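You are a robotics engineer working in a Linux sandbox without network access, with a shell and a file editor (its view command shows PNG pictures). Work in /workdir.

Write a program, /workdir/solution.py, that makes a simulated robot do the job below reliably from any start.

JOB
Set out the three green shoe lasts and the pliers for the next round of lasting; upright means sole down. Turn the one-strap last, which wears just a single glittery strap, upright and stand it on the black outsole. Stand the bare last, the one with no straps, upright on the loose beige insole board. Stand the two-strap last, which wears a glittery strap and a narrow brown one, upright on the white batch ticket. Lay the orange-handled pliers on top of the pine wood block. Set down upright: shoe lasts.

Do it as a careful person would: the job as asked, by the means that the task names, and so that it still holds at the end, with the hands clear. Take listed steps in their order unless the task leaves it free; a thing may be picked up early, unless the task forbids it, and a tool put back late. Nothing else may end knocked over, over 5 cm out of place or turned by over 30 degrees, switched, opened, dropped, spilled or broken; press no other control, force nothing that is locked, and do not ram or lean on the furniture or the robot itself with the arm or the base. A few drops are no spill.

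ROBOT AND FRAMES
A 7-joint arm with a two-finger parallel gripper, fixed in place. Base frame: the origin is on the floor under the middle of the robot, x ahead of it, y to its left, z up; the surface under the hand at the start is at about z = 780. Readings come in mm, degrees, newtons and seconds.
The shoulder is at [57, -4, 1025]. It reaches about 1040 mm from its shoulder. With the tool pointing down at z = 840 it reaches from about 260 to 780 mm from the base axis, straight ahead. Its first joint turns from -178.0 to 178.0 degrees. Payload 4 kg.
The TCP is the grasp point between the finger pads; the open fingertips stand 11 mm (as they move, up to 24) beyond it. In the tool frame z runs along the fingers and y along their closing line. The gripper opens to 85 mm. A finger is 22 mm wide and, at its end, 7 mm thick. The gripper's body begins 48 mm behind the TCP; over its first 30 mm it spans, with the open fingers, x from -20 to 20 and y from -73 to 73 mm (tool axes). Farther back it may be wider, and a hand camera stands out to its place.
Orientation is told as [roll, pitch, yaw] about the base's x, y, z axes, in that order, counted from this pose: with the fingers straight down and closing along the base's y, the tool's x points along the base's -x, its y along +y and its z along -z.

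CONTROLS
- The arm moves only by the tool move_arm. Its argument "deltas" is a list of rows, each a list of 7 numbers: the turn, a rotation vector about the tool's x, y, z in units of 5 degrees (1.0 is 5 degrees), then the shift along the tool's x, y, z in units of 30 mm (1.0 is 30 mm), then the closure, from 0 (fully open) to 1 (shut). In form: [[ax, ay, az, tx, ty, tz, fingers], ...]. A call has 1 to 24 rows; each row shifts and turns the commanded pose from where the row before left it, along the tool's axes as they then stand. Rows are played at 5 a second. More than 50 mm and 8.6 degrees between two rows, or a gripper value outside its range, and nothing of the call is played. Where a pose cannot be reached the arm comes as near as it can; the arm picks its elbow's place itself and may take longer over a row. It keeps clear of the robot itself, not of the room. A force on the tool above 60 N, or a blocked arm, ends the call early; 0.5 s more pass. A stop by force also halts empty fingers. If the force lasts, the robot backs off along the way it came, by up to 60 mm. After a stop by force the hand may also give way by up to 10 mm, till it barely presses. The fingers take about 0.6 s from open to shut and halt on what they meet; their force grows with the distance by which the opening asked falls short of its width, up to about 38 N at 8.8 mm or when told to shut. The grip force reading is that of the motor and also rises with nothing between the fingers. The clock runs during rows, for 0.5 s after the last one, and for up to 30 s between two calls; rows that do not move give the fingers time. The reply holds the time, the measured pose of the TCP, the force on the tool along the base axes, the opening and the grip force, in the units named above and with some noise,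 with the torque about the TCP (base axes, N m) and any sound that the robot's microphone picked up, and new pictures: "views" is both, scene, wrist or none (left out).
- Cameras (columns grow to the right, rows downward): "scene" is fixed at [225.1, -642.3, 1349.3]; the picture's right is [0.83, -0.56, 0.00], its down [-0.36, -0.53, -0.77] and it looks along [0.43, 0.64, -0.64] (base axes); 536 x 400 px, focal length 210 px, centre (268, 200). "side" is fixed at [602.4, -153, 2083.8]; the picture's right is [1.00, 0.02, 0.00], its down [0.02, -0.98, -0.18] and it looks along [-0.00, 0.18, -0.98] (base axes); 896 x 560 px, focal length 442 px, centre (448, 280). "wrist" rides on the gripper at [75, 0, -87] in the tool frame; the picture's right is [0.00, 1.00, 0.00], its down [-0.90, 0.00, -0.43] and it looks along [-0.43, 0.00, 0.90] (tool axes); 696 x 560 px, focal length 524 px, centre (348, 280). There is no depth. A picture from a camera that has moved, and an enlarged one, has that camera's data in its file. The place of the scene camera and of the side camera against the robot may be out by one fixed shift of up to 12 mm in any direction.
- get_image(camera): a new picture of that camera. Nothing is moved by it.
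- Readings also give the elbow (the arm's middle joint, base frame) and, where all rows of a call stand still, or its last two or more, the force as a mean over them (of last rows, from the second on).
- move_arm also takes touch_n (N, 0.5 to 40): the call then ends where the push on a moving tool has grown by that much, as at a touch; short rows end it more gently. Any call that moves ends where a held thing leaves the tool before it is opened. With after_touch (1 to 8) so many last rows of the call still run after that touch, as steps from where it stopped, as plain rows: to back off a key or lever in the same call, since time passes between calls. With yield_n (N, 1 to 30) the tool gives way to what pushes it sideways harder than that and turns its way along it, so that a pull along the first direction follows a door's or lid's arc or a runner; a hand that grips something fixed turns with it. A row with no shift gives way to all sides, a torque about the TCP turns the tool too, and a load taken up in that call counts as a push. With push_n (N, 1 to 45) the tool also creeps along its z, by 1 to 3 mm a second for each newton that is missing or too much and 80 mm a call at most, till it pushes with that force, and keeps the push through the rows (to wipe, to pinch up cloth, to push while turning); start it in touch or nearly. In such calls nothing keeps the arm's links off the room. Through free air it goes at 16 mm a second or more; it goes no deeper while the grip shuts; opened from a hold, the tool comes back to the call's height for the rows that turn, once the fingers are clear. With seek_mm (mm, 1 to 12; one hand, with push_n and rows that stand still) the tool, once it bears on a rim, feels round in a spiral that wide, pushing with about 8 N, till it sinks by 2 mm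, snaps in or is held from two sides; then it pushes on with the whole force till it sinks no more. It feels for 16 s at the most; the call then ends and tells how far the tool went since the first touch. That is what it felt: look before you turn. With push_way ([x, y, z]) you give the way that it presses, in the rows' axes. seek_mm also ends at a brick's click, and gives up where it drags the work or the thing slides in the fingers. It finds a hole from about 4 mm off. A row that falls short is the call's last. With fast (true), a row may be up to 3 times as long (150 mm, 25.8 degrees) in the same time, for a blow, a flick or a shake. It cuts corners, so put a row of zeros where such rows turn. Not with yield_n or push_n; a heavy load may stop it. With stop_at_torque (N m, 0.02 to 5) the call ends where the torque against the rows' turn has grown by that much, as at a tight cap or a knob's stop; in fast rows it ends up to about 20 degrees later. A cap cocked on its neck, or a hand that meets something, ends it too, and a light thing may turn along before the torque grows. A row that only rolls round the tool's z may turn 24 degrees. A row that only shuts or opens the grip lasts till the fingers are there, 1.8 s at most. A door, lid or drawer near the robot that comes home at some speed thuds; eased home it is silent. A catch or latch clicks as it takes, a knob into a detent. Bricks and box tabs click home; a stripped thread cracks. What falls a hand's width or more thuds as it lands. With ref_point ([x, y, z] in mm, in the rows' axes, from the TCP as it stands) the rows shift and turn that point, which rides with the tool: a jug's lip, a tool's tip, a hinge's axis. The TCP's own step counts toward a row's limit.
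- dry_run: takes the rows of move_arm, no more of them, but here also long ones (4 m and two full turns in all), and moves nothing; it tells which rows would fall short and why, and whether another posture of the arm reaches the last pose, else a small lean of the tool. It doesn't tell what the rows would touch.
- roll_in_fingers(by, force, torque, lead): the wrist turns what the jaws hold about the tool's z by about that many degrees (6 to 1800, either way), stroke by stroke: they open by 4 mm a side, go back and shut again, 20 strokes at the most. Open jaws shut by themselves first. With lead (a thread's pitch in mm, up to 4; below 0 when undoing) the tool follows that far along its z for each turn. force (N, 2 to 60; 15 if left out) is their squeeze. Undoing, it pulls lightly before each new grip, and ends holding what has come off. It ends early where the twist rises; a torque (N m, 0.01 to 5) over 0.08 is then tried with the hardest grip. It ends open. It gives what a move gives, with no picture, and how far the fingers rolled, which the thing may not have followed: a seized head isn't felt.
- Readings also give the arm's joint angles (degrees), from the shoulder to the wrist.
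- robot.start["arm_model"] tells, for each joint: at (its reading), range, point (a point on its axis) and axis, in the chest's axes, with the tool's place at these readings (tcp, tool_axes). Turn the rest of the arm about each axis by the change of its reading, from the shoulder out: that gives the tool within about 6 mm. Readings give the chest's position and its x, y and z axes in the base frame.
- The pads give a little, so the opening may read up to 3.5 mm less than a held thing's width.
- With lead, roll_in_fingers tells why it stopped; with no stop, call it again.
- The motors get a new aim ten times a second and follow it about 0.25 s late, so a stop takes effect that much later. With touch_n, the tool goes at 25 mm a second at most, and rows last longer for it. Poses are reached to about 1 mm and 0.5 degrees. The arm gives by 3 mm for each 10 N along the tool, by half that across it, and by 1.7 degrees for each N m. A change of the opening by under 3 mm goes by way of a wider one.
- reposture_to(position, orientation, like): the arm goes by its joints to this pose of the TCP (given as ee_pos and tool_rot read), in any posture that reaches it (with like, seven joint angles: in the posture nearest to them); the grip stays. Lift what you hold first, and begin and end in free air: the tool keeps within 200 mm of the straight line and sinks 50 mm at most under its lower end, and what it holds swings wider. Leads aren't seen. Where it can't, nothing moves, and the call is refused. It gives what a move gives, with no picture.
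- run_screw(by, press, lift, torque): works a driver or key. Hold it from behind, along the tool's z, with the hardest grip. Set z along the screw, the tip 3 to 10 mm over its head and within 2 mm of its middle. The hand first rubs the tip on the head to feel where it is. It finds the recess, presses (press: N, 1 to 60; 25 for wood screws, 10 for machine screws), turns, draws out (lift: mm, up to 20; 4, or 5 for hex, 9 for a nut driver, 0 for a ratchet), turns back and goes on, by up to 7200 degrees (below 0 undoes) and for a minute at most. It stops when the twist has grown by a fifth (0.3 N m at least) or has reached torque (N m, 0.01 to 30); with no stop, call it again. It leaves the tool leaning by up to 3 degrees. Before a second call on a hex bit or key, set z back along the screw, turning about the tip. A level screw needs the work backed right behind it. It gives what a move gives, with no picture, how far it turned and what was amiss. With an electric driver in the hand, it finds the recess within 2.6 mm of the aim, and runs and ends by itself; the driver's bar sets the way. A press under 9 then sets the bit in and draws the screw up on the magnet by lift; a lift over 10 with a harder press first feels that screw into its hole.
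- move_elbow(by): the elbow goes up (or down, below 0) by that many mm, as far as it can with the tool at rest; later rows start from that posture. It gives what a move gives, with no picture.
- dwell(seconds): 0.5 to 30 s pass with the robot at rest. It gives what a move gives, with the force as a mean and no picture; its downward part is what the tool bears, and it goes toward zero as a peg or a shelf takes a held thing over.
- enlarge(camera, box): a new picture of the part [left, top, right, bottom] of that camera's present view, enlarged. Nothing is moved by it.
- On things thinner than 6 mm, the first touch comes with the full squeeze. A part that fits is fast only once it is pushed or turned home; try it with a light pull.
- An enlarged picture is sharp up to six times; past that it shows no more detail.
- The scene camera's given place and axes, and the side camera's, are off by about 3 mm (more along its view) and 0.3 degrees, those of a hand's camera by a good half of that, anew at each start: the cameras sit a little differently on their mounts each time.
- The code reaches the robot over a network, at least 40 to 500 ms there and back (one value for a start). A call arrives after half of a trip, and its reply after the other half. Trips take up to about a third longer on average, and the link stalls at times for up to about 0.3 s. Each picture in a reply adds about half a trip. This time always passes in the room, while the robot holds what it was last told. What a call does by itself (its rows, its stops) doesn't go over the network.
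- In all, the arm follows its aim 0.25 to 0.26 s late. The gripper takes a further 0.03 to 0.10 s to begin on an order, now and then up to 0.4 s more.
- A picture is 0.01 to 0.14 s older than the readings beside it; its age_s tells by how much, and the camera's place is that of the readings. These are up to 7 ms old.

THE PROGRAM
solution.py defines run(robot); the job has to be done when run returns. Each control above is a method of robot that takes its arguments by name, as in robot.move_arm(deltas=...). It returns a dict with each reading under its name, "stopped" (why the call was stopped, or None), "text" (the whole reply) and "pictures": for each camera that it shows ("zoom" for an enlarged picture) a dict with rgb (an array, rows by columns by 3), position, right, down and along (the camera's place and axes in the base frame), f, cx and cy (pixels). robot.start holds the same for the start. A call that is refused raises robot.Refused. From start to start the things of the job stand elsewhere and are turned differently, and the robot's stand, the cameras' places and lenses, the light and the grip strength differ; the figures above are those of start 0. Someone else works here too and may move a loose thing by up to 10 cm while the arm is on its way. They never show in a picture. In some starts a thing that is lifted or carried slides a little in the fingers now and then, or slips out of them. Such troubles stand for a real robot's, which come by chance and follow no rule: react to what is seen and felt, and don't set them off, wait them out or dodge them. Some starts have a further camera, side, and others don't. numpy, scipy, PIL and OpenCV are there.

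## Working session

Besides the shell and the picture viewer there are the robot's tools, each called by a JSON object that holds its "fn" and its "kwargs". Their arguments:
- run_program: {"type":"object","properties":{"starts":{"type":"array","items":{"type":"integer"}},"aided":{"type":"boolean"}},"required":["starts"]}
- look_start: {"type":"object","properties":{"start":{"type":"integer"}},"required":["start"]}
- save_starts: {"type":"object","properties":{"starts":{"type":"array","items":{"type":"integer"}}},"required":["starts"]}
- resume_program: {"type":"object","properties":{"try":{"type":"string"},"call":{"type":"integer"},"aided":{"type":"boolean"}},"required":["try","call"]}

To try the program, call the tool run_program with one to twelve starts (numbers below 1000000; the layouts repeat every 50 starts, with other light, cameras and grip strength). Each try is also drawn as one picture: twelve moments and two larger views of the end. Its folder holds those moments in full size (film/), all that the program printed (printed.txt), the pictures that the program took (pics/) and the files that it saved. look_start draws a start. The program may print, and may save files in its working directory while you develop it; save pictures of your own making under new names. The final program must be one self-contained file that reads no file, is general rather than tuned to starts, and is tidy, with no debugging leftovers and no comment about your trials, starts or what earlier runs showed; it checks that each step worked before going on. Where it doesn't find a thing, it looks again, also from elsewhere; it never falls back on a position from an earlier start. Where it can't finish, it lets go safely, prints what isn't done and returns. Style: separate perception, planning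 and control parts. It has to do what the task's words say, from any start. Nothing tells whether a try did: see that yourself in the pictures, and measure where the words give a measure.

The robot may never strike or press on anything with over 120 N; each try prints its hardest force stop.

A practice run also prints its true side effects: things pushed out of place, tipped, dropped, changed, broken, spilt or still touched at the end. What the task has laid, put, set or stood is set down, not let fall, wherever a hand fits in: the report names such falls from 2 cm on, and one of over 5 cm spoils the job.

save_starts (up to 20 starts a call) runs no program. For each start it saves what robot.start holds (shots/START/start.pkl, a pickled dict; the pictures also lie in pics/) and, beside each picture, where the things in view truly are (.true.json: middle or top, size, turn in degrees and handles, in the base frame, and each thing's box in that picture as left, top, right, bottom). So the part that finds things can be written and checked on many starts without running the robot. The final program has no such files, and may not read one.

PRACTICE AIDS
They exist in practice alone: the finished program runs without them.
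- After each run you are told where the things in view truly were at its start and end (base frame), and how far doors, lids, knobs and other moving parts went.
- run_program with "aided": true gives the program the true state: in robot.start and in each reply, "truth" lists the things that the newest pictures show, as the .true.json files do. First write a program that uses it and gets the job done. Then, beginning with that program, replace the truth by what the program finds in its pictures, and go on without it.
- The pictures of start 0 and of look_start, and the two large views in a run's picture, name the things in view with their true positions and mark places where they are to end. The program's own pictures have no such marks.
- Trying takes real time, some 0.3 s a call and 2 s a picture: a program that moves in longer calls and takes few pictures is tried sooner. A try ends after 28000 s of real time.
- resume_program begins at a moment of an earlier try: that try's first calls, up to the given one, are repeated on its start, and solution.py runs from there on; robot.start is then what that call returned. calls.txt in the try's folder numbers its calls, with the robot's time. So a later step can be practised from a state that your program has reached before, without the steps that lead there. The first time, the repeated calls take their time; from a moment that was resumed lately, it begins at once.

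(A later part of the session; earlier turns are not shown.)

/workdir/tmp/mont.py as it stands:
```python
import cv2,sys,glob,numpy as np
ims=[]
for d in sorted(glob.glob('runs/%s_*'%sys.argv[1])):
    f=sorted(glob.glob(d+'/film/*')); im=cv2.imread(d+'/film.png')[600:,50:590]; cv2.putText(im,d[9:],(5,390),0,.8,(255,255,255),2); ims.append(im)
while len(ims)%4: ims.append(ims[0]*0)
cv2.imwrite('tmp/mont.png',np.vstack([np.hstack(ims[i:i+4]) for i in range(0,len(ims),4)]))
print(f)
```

{"fn": "run_program", "kwargs": {"starts": [31407,52718,61823,77130,90239,104415,238546,415933]}}

```text
start 31407: the program ran to its end; ended at 442 s after 144 calls; force stops 0; side effects: none; picture: runs/055_start31407/film.png
truly, at the start (base frame, mm): one-strap shoe last middle [731.0, 389.0, 812.0], turned -116.0 degrees; right outsole middle [400.0, 143.0, 782.0], turned 173.0 degrees; left-foot bare last middle [531.0, 761.0, 830.0], turned 30.0 degrees; left insole board middle [85.0, 581.0, 804.0], turned -147.0 degrees; two-strap shoe last middle [615.0, 560.0, 832.0], turned 63.0 degrees; batch ticket middle [584.0, 173.0, 781.0], turned -45.0 degrees; lasting pliers middle [651.0, -57.0, 787.0], turned -63.0 degrees; pine test block middle [829.0, 169.0, 797.0], turned -121.0 degrees
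truly, at the end (base frame, mm): one-strap shoe last middle [394.0, 145.0, 836.0], turned 173.0 degrees; right outsole middle [400.0, 143.0, 782.0], turned 173.0 degrees; left-foot bare last middle [77.0, 583.0, 835.0], turned -148.0 degrees; left insole board middle [82.0, 578.0, 804.0], turned -147.0 degrees; two-strap shoe last middle [577.0, 187.0, 833.0], turned 135.0 degrees; batch ticket middle [584.0, 173.0, 781.0], turned -45.0 degrees; lasting pliers middle [819.0, 158.0, 822.0], turned -121.0 degrees; pine test block middle [829.0, 169.0, 797.0], turned -121.0 degrees; pliers handle middle [832.0, 154.0, 821.0], turned to 0.1 degrees (shut 0.0, open 32.0); air stapler middle [858.0, -211.0, 801.0], turned 144.0 degrees
truly, parts that move: pliers handle turns from 0 (shut) to 32 (open) degrees: 1.5 at the start, -0 to 1.5 on the way, 0.1 at the end; safety foot slides from 0 (shut) to 5 (open) mm: -0 at the start, -0 to -0 on the way, -0 at the end; magazine cover slides from 0 (shut) to 105 (open) mm: 0 at the start, 0 to 0 on the way, 0 at the end; stand pin turns from 0 (shut) to 360 (open) degrees: 0 at the start, 0 to 0 on the way, 0 at the end; stand wing screw turns from 0 (shut) to 180 (open) degrees: 0 at the start, 0 to 0 on the way, 0 at the end
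Done: the three lasts and the pliers are set out.

start 52718: the program ran to its end; ended at 405 s after 139 calls; force stops 0; side effects: none; picture: runs/055_start52718/film.png
truly, at the start (base frame, mm): one-strap shoe last middle [671.0, -519.0, 812.0], turned 154.0 degrees; right outsole middle [502.0, -206.0, 782.0], turned -56.0 degrees; left-foot bare last middle [914.0, -208.0, 830.0], turned -63.0 degrees; left insole board middle [899.0, 218.0, 804.0], turned -13.0 degrees; two-strap shoe last middle [754.0, -334.0, 832.0], turned -61.0 degrees; batch ticket middle [422.0, -364.0, 781.0], turned 143.0 degrees; lasting pliers middle [215.0, -442.0, 787.0], turned 172.0 degrees; pine test block middle [480.0, -752.0, 797.0], turned -168.0 degrees
truly, at the end (base frame, mm): one-strap shoe last middle [501.0, -203.0, 836.0], turned -55.0 degrees; right outsole middle [502.0, -206.0, 782.0], turned -56.0 degrees; left-foot bare last middle [898.0, 220.0, 834.0], turned -14.0 degrees; left insole board middle [899.0, 218.0, 804.0], turned -13.0 degrees; two-strap shoe last middle [433.0, -372.0, 833.0], turned -37.0 degrees; batch ticket middle [423.0, -364.0, 781.0], turned 143.0 degrees; lasting pliers middle [471.0, -744.0, 822.0], turned 146.0 degrees; pine test block middle [480.0, -752.0, 797.0], turned -168.0 degrees; pliers handle middle [467.0, -757.0, 821.0], turned to -0.0 degrees (shut 0.0, open 32.0); air stapler middle [71.0, -646.0, 801.0], turned 54.0 degrees; safety foot middle [131.0, -736.0, 796.0], slid to -0.0 (shut 0.0, open 5.0); stapler trigger middle [91.0, -667.0, 800.0], turned to -0.0 degrees (shut 0.0, open 24.0); medium heel band middle [667.0, -790.0, 804.0]
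truly, parts that move: pliers handle turns from 0 (shut) to 32 (open) degrees: 1.5 at the start, -0 to 1.5 on the way, -0 at the end; stapler trigger turns from 0 (shut) to 24 (open) degrees: -0 at the start, -0 to -0 on the way, -0 at the end; magazine cover slides from 0 (shut) to 105 (open) mm: 0 at the start, 0 to 0 on the way, 0 at the end; safety foot slides from 0 (shut) to 5 (open) mm: -0 at the start, -0 to -0 on the way, -0 at the end; stand pin turns from 0 (shut) to 360 (open) degrees: 0 at the start, 0 to 0 on the way, 0 at the end
Done: the three lasts and the pliers are set out.

start 61823: the program ran to its end; ended at 387 s after 137 calls; force stops 0; side effects: none; picture: runs/055_start61823/film.png
truly, at the start (base frame, mm): one-strap shoe last middle [842.0, 7.0, 812.0], turned -161.0 degrees; right outsole middle [411.0, 30.0, 782.0], turned 104.0 degrees; left-foot bare last middle [456.0, 319.0, 830.0], turned -136.0 degrees; left insole board middle [751.0, 526.0, 804.0], turned 23.0 degrees; two-strap shoe last middle [767.0, 212.0, 832.0], turned 10.0 degrees; batch ticket middle [567.0, -35.0, 781.0], turned -113.0 degrees; lasting pliers middle [443.0, -219.0, 787.0], turned -42.0 degrees; pine test block middle [766.0, -406.0, 797.0], turned 130.0 degrees
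truly, at the end (base frame, mm): one-strap shoe last middle [416.0, 30.0, 836.0], turned 104.0 degrees; right outsole middle [411.0, 30.0, 782.0], turned 104.0 degrees; left-foot bare last middle [750.0, 524.0, 834.0], turned 23.0 degrees; left insole board middle [751.0, 526.0, 804.0], turned 23.0 degrees; two-strap shoe last middle [571.0, -44.0, 833.0], turned -113.0 degrees; batch ticket middle [567.0, -35.0, 781.0], turned -113.0 degrees; lasting pliers middle [762.0, -401.0, 822.0], turned 131.0 degrees; pine test block middle [766.0, -406.0, 797.0], turned 130.0 degrees; pliers handle middle [755.0, -412.0, 821.0], turned to -0.0 degrees (shut 0.0, open 32.0); air stapler middle [507.0, -506.0, 801.0], turned 99.0 degrees; safety foot middle [612.0, -528.0, 796.0], slid to -0.0 (shut 0.0, open 5.0); stapler trigger middle [536.0, -507.0, 800.0], turned to -0.0 degrees (shut 0.0, open 24.0); magazine cover middle [495.0, -577.0, 799.0], slid to 0.0 (shut 0.0, open 105.0); air coupler middle [392.0, -529.0, 800.0], turned 99.0 degrees; staple carton middle [505.0, -619.0, 791.0], turned -147.0 degrees
truly, parts that move: pliers handle turns from 0 (shut) to 32 (open) degrees: 1.5 at the start, -0 to 1.5 on the way, -0 at the end; stapler trigger turns from 0 (shut) to 24 (open) degrees: -0 at the start, -0 to -0 on the way, -0 at the end; magazine cover slides from 0 (shut) to 105 (open) mm: 0 at the start, 0 to 0 on the way, 0 at the end; safety foot slides from 0 (shut) to 5 (open) mm: -0 at the start, -0 to -0 on the way, -0 at the end; staple carton flap turns from 0 (shut) to 88 (open) degrees: 86 at the start, 86 to 86 on the way, 86 at the end; stand pin turns from 0 (shut) to 360 (open) degrees: 0 at the start, 0 to 0 on the way, 0 at the end
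Done: the three lasts and the pliers are set out.

start 77130: the program ran to its end; ended at 510 s after 156 calls; force stops 0; side effects: none; picture: runs/055_start77130/film.png
truly, at the start (base frame, mm): one-strap shoe last middle [660.0, 530.0, 812.0], turned -116.0 degrees; right outsole middle [341.0, 246.0, 782.0], turned 120.0 degrees; left-foot bare last middle [175.0, 833.0, 830.0], turned 162.0 degrees; left insole board middle [52.0, 578.0, 804.0], turned -59.0 degrees; two-strap shoe last middle [373.0, 687.0, 832.0], turned 41.0 degrees; batch ticket middle [472.0, 306.0, 781.0], turned -34.0 degrees; lasting pliers middle [568.0, 130.0, 787.0], turned -138.0 degrees; pine test block middle [858.0, 224.0, 797.0], turned -4.0 degrees; pliers handle middle [580.0, 122.0, 786.0], turned to 1.5 degrees (shut 0.0, open 32.0)
truly, at the end (base frame, mm): one-strap shoe last middle [337.0, 245.0, 836.0], turned 120.0 degrees; right outsole middle [341.0, 246.0, 782.0], turned 120.0 degrees; left-foot bare last middle [49.0, 577.0, 834.0], turned -60.0 degrees; left insole board middle [52.0, 578.0, 804.0], turned -60.0 degrees; two-strap shoe last middle [460.0, 313.0, 833.0], turned 146.0 degrees; batch ticket middle [468.0, 309.0, 781.0], turned -34.0 degrees; lasting pliers middle [844.0, 226.0, 822.0], turned 175.0 degrees; pine test block middle [858.0, 224.0, 797.0], turned -4.0 degrees; pliers handle middle [846.0, 213.0, 821.0], turned to -0.0 degrees (shut 0.0, open 32.0); air stapler middle [787.0, -70.0, 801.0], turned 144.0 degrees; stapler trigger middle [809.0, -50.0, 800.0], turned to -0.0 degrees (shut 0.0, open 24.0); safety foot middle [877.0, -11.0, 796.0], slid to -0.0 (shut 0.0, open 5.0); magazine cover middle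 [829.0, -128.0, 799.0], slid to 0.0 (shut 0.0, open 105.0); air coupler middle [722.0, -167.0, 800.0], turned 144.0 degrees
truly, parts that move: pliers handle turns from 0 (shut) to 32 (open) degrees: 1.5 at the start, -0 to 1.5 on the way, -0 at the end; stapler trigger turns from 0 (shut) to 24 (open) degrees: -0 at the start, -0 to -0 on the way, -0 at the end; magazine cover slides from 0 (shut) to 105 (open) mm: 0 at the start, 0 to 0 on the way, 0 at the end; staple carton flap turns from 0 (shut) to 88 (open) degrees: 86 at the start, 86 to 86 on the way, 86 at the end; safety foot slides from 0 (shut) to 5 (open) mm: -0 at the start, -0 to -0 on the way, -0 at the end
Done: the three lasts and the pliers are set out.

start 90239: the program ran to its end; ended at 413 s after 145 calls; force stops 0; side effects: none; picture: runs/055_start90239/film.png
truly, at the start (base frame, mm): one-strap shoe last middle [660.0, 530.0, 812.0], turned -116.0 degrees; right outsole middle [305.0, 287.0, 782.0], turned 142.0 degrees; left-foot bare last middle [153.0, 835.0, 830.0], turned 175.0 degrees; left insole board middle [130.0, 514.0, 804.0], turned -78.0 degrees; two-strap shoe last middle [385.0, 591.0, 832.0], turned 123.0 degrees; batch ticket middle [498.0, 279.0, 781.0], turned -56.0 degrees; lasting pliers middle [534.0, 125.0, 787.0], turned -148.0 degrees; pine test block middle [824.0, 393.0, 797.0], turned 71.0 degrees
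truly, at the end (base frame, mm): one-strap shoe last middle [306.0, 282.0, 836.0], turned 142.0 degrees; right outsole middle [305.0, 287.0, 782.0], turned 142.0 degrees; left-foot bare last middle [131.0, 514.0, 835.0], turned -78.0 degrees; left insole board middle [130.0, 514.0, 804.0], turned -78.0 degrees; two-strap shoe last middle [490.0, 291.0, 833.0], turned 124.0 degrees; batch ticket middle [497.0, 279.0, 781.0], turned -56.0 degrees; lasting pliers middle [817.0, 384.0, 822.0], turned -123.0 degrees; pine test block middle [824.0, 393.0, 797.0], turned 71.0 degrees; pliers handle middle [830.0, 379.0, 821.0], turned to -0.0 degrees (shut 0.0, open 32.0); medium heel band middle [931.0, 526.0, 804.0]
truly, parts that move: pliers handle turns from 0 (shut) to 32 (open) degrees: 1.5 at the start, -0 to 1.5 on the way, -0 at the end; stapler trigger turns from 0 (shut) to 24 (open) degrees: -0 at the start, -0 to -0 on the way, -0 at the end; safety foot slides from 0 (shut) to 5 (open) mm: -0 at the start, -0 to -0 on the way, -0 at the end; magazine cover slides from 0 (shut) to 105 (open) mm: 0 at the start, 0 to 0 on the way, 0 at the end; stand pin turns from 0 (shut) to 360 (open) degrees: 0 at the start, 0 to 0 on the way, 0 at the end
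Done: the three lasts and the pliers are set out.

start 104415: the program ran to its end; ended at 386 s after 136 calls; force stops 0; side effects: none; picture: runs/055_start104415/film.png
truly, at the start (base frame, mm): one-strap shoe last middle [842.0, 7.0, 812.0], turned -161.0 degrees; right outsole middle [417.0, 31.0, 782.0], turned 65.0 degrees; left-foot bare last middle [532.0, 377.0, 830.0], turned -109.0 degrees; left insole board middle [493.0, 663.0, 804.0], turned 69.0 degrees; two-strap shoe last middle [756.0, 231.0, 832.0], turned -39.0 degrees; batch ticket middle [563.0, 52.0, 781.0], turned -91.0 degrees; lasting pliers middle [388.0, -222.0, 787.0], turned -92.0 degrees; pine test block middle [853.0, -214.0, 797.0], turned -153.0 degrees; pliers handle middle [402.0, -219.0, 786.0], turned to 1.5 degrees (shut 0.0, open 32.0)
truly, at the end (base frame, mm): one-strap shoe last middle [425.0, 34.0, 836.0], turned 65.0 degrees; right outsole middle [418.0, 31.0, 782.0], turned 65.0 degrees; left-foot bare last middle [498.0, 662.0, 834.0], turned 69.0 degrees; left insole board middle [493.0, 666.0, 804.0], turned 69.0 degrees; two-strap shoe last middle [566.0, 42.0, 833.0], turned -91.0 degrees; batch ticket middle [563.0, 51.0, 781.0], turned -91.0 degrees; lasting pliers middle [848.0, -217.0, 822.0], turned -168.0 degrees; pine test block middle [853.0, -214.0, 797.0], turned -153.0 degrees; pliers handle middle [854.0, -229.0, 821.0], turned to -0.0 degrees (shut 0.0, open 32.0); medium heel band middle [1030.0, -187.0, 804.0]; air stapler middle [507.0, -506.0, 801.0], turned 99.0 degrees; safety foot middle [612.0, -528.0, 796.0], slid to -0.0 (shut 0.0, open 5.0)
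truly, parts that move: pliers handle turns from 0 (shut) to 32 (open) degrees: 1.5 at the start, -0 to 1.5 on the way, -0 at the end; stapler trigger turns from 0 (shut) to 24 (open) degrees: -0 at the start, -0 to -0 on the way, -0 at the end; magazine cover slides from 0 (shut) to 105 (open) mm: 0 at the start, 0 to 0 on the way, 0 at the end; safety foot slides from 0 (shut) to 5 (open) mm: -0 at the start, -0 to -0 on the way, -0 at the end; stand pin turns from 0 (shut) to 360 (open) degrees: 0 at the start, 0 to 0 on the way, 0 at the end; stand wing screw turns from 0 (shut) to 180 (open) degrees: 0 at the start, 0 to 0 on the way, 0 at the end
Done: the three lasts and the pliers are set out.

start 238546: the program ran to its end; ended at 408 s after 130 calls; force stops 0; side effects: none; picture: runs/055_start238546/film.png
truly, at the start (base frame, mm): one-strap shoe last middle [660.0, 459.0, 812.0], turned -116.0 degrees; right outsole middle [338.0, 152.0, 782.0], turned -45.0 degrees; left-foot bare last middle [478.0, 810.0, 830.0], turned 23.0 degrees; left insole board middle [182.0, 761.0, 804.0], turned 115.0 degrees; two-strap shoe last middle [180.0, 472.0, 832.0], turned 124.0 degrees; batch ticket middle [479.0, 208.0, 781.0], turned 100.0 degrees; lasting pliers middle [555.0, 20.0, 787.0], turned 137.0 degrees; pine test block middle [916.0, 100.0, 797.0], turned 4.0 degrees
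truly, at the end (base frame, mm): one-strap shoe last middle [340.0, 150.0, 836.0], turned -45.0 degrees; right outsole middle [338.0, 152.0, 782.0], turned -45.0 degrees; left-foot bare last middle [187.0, 763.0, 834.0], turned 115.0 degrees; left insole board middle [182.0, 762.0, 804.0], turned 115.0 degrees; two-strap shoe last middle [481.0, 210.0, 833.0], turned 144.0 degrees; batch ticket middle [480.0, 209.0, 781.0], turned 100.0 degrees; lasting pliers middle [909.0, 97.0, 822.0], turned -175.0 degrees; pine test block middle [916.0, 100.0, 797.0], turned 4.0 degrees; pliers handle middle [913.0, 85.0, 821.0], turned to 0.0 degrees (shut 0.0, open 32.0); air stapler middle [787.0, -141.0, 801.0], turned 144.0 degrees; stapler trigger middle [809.0, -121.0, 800.0], turned to -0.0 degrees (shut 0.0, open 24.0); safety foot middle [877.0, -81.0, 796.0], slid to -0.0 (shut 0.0, open 5.0); magazine cover middle [829.0, -199.0, 799.0], slid to 0.0 (shut 0.0, open 105.0); air coupler middle [722.0, -238.0, 800.0], turned 144.0 degrees; staple carton middle [865.0, -222.0, 791.0], turned -102.0 degrees
truly, parts that move: pliers handle turns from 0 (shut) to 32 (open) degrees: 1.5 at the start, -0 to 1.5 on the way, 0 at the end; safety foot slides from 0 (shut) to 5 (open) mm: -0 at the start, -0 to -0 on the way, -0 at the end; stapler trigger turns from 0 (shut) to 24 (open) degrees: -0 at the start, -0 to -0 on the way, -0 at the end; magazine cover slides from 0 (shut) to 105 (open) mm: 0 at the start, 0 to 0 on the way, 0 at the end; staple carton flap turns from 0 (shut) to 88 (open) degrees: 86 at the start, 86 to 86 on the way, 86 at the end; stand pin turns from 0 (shut) to 360 (open) degrees: 0 at the start, 0 to 0 on the way, 0 at the end
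Done: the three lasts and the pliers are set out.

start 415933: the program ran to its end; ended at 468 s after 137 calls; force stops 0; side effects: none; picture: runs/055_start415933/film.png
truly, at the start (base frame, mm): one-strap shoe last middle [742.0, -293.0, 812.0], turned -161.0 degrees; right outsole middle [344.0, -203.0, 782.0], turned -9.0 degrees; left-foot bare last middle [700.0, 257.0, 830.0], turned 8.0 degrees; left insole board middle [364.0, 212.0, 804.0], turned -45.0 degrees; two-strap shoe last middle [677.0, -82.0, 832.0], turned -2.0 degrees; batch ticket middle [430.0, -330.0, 781.0], turned 5.0 degrees; lasting pliers middle [432.0, -478.0, 787.0], turned -71.0 degrees; pine test block middle [641.0, -675.0, 797.0], turned -161.0 degrees
truly, at the end (base frame, mm): one-strap shoe last middle [344.0, -206.0, 836.0], turned -9.0 degrees; right outsole middle [344.0, -203.0, 782.0], turned -9.0 degrees; left-foot bare last middle [362.0, 214.0, 834.0], turned -45.0 degrees; left insole board middle [364.0, 212.0, 804.0], turned -45.0 degrees; two-strap shoe last middle [438.0, -329.0, 833.0], turned 5.0 degrees; batch ticket middle [430.0, -331.0, 781.0], turned 5.0 degrees; lasting pliers middle [615.0, -680.0, 821.0], turned 111.0 degrees; pine test block middle [641.0, -675.0, 797.0], turned -161.0 degrees; pliers handle middle [604.0, -688.0, 821.0], turned to 0.0 degrees (shut 0.0, open 32.0); air stapler middle [407.0, -806.0, 801.0], turned 99.0 degrees; stapler trigger middle [436.0, -807.0, 800.0], turned to -0.0 degrees (shut 0.0, open 24.0); safety foot middle [512.0, -828.0, 796.0], slid to -0.0 (shut 0.0, open 5.0); magazine cover middle [395.0, -877.0, 799.0], slid to 0.0 (shut 0.0, open 105.0); air coupler middle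 [292.0, -829.0, 800.0], turned 99.0 degrees
truly, parts that move: pliers handle turns from 0 (shut) to 32 (open) degrees: 1.5 at the start, -0 to 1.5 on the way, 0 at the end; magazine cover slides from 0 (shut) to 105 (open) mm: 0 at the start, 0 to 0 on the way, 0 at the end; safety foot slides from 0 (shut) to 5 (open) mm: -0 at the start, -0 to -0 on the way, -0 at the end; staple carton flap turns from 0 (shut) to 88 (open) degrees: 86 at the start, 86 to 86 on the way, 86 at the end; stapler trigger turns from 0 (shut) to 24 (open) degrees: -0 at the start, -0 to -0 on the way, -0 at the end
Done: the three lasts and the pliers are set out.
```

```bash
cd /workdir && ./py tmp/mont.py 055 >/dev/null; cmp solution.py tmp/solution_v3.py && cmp solution.py runs/055_start31407/solution.py && echo same; cat runs/05[45]*/printed.txt | sort | uniq -c
```

```text
same
     18 Done: the three lasts and the pliers are set out.
```

View /workdir/tmp/mont.png

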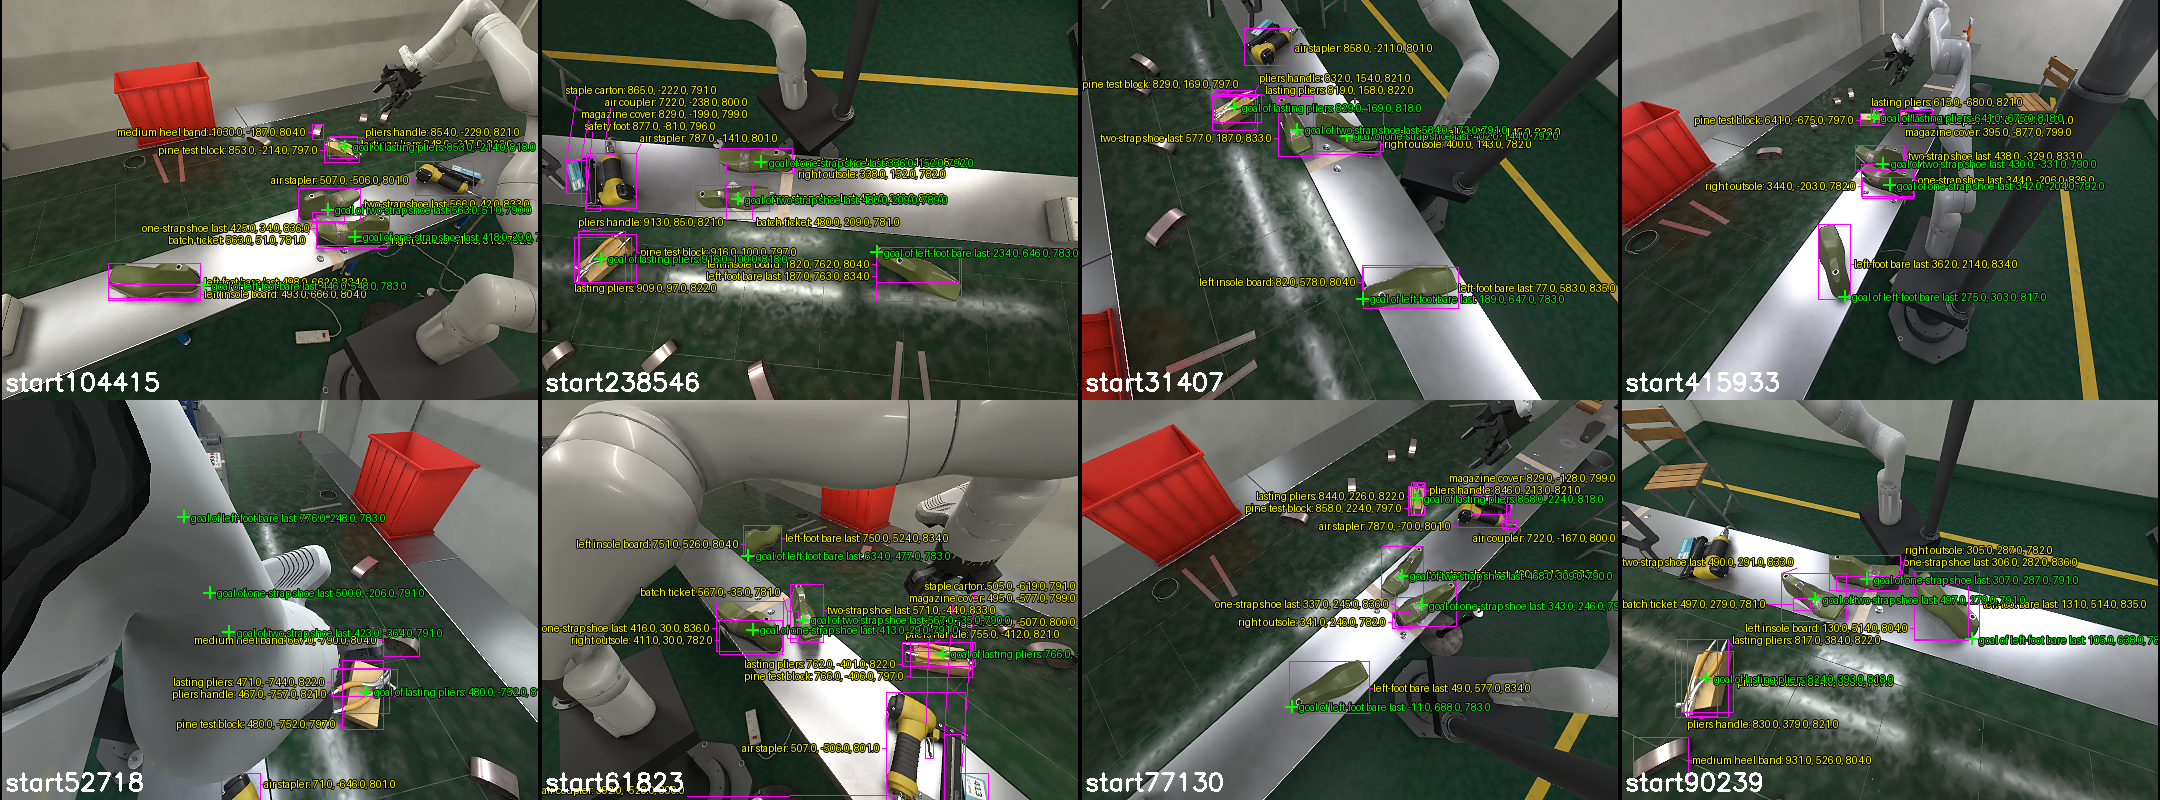

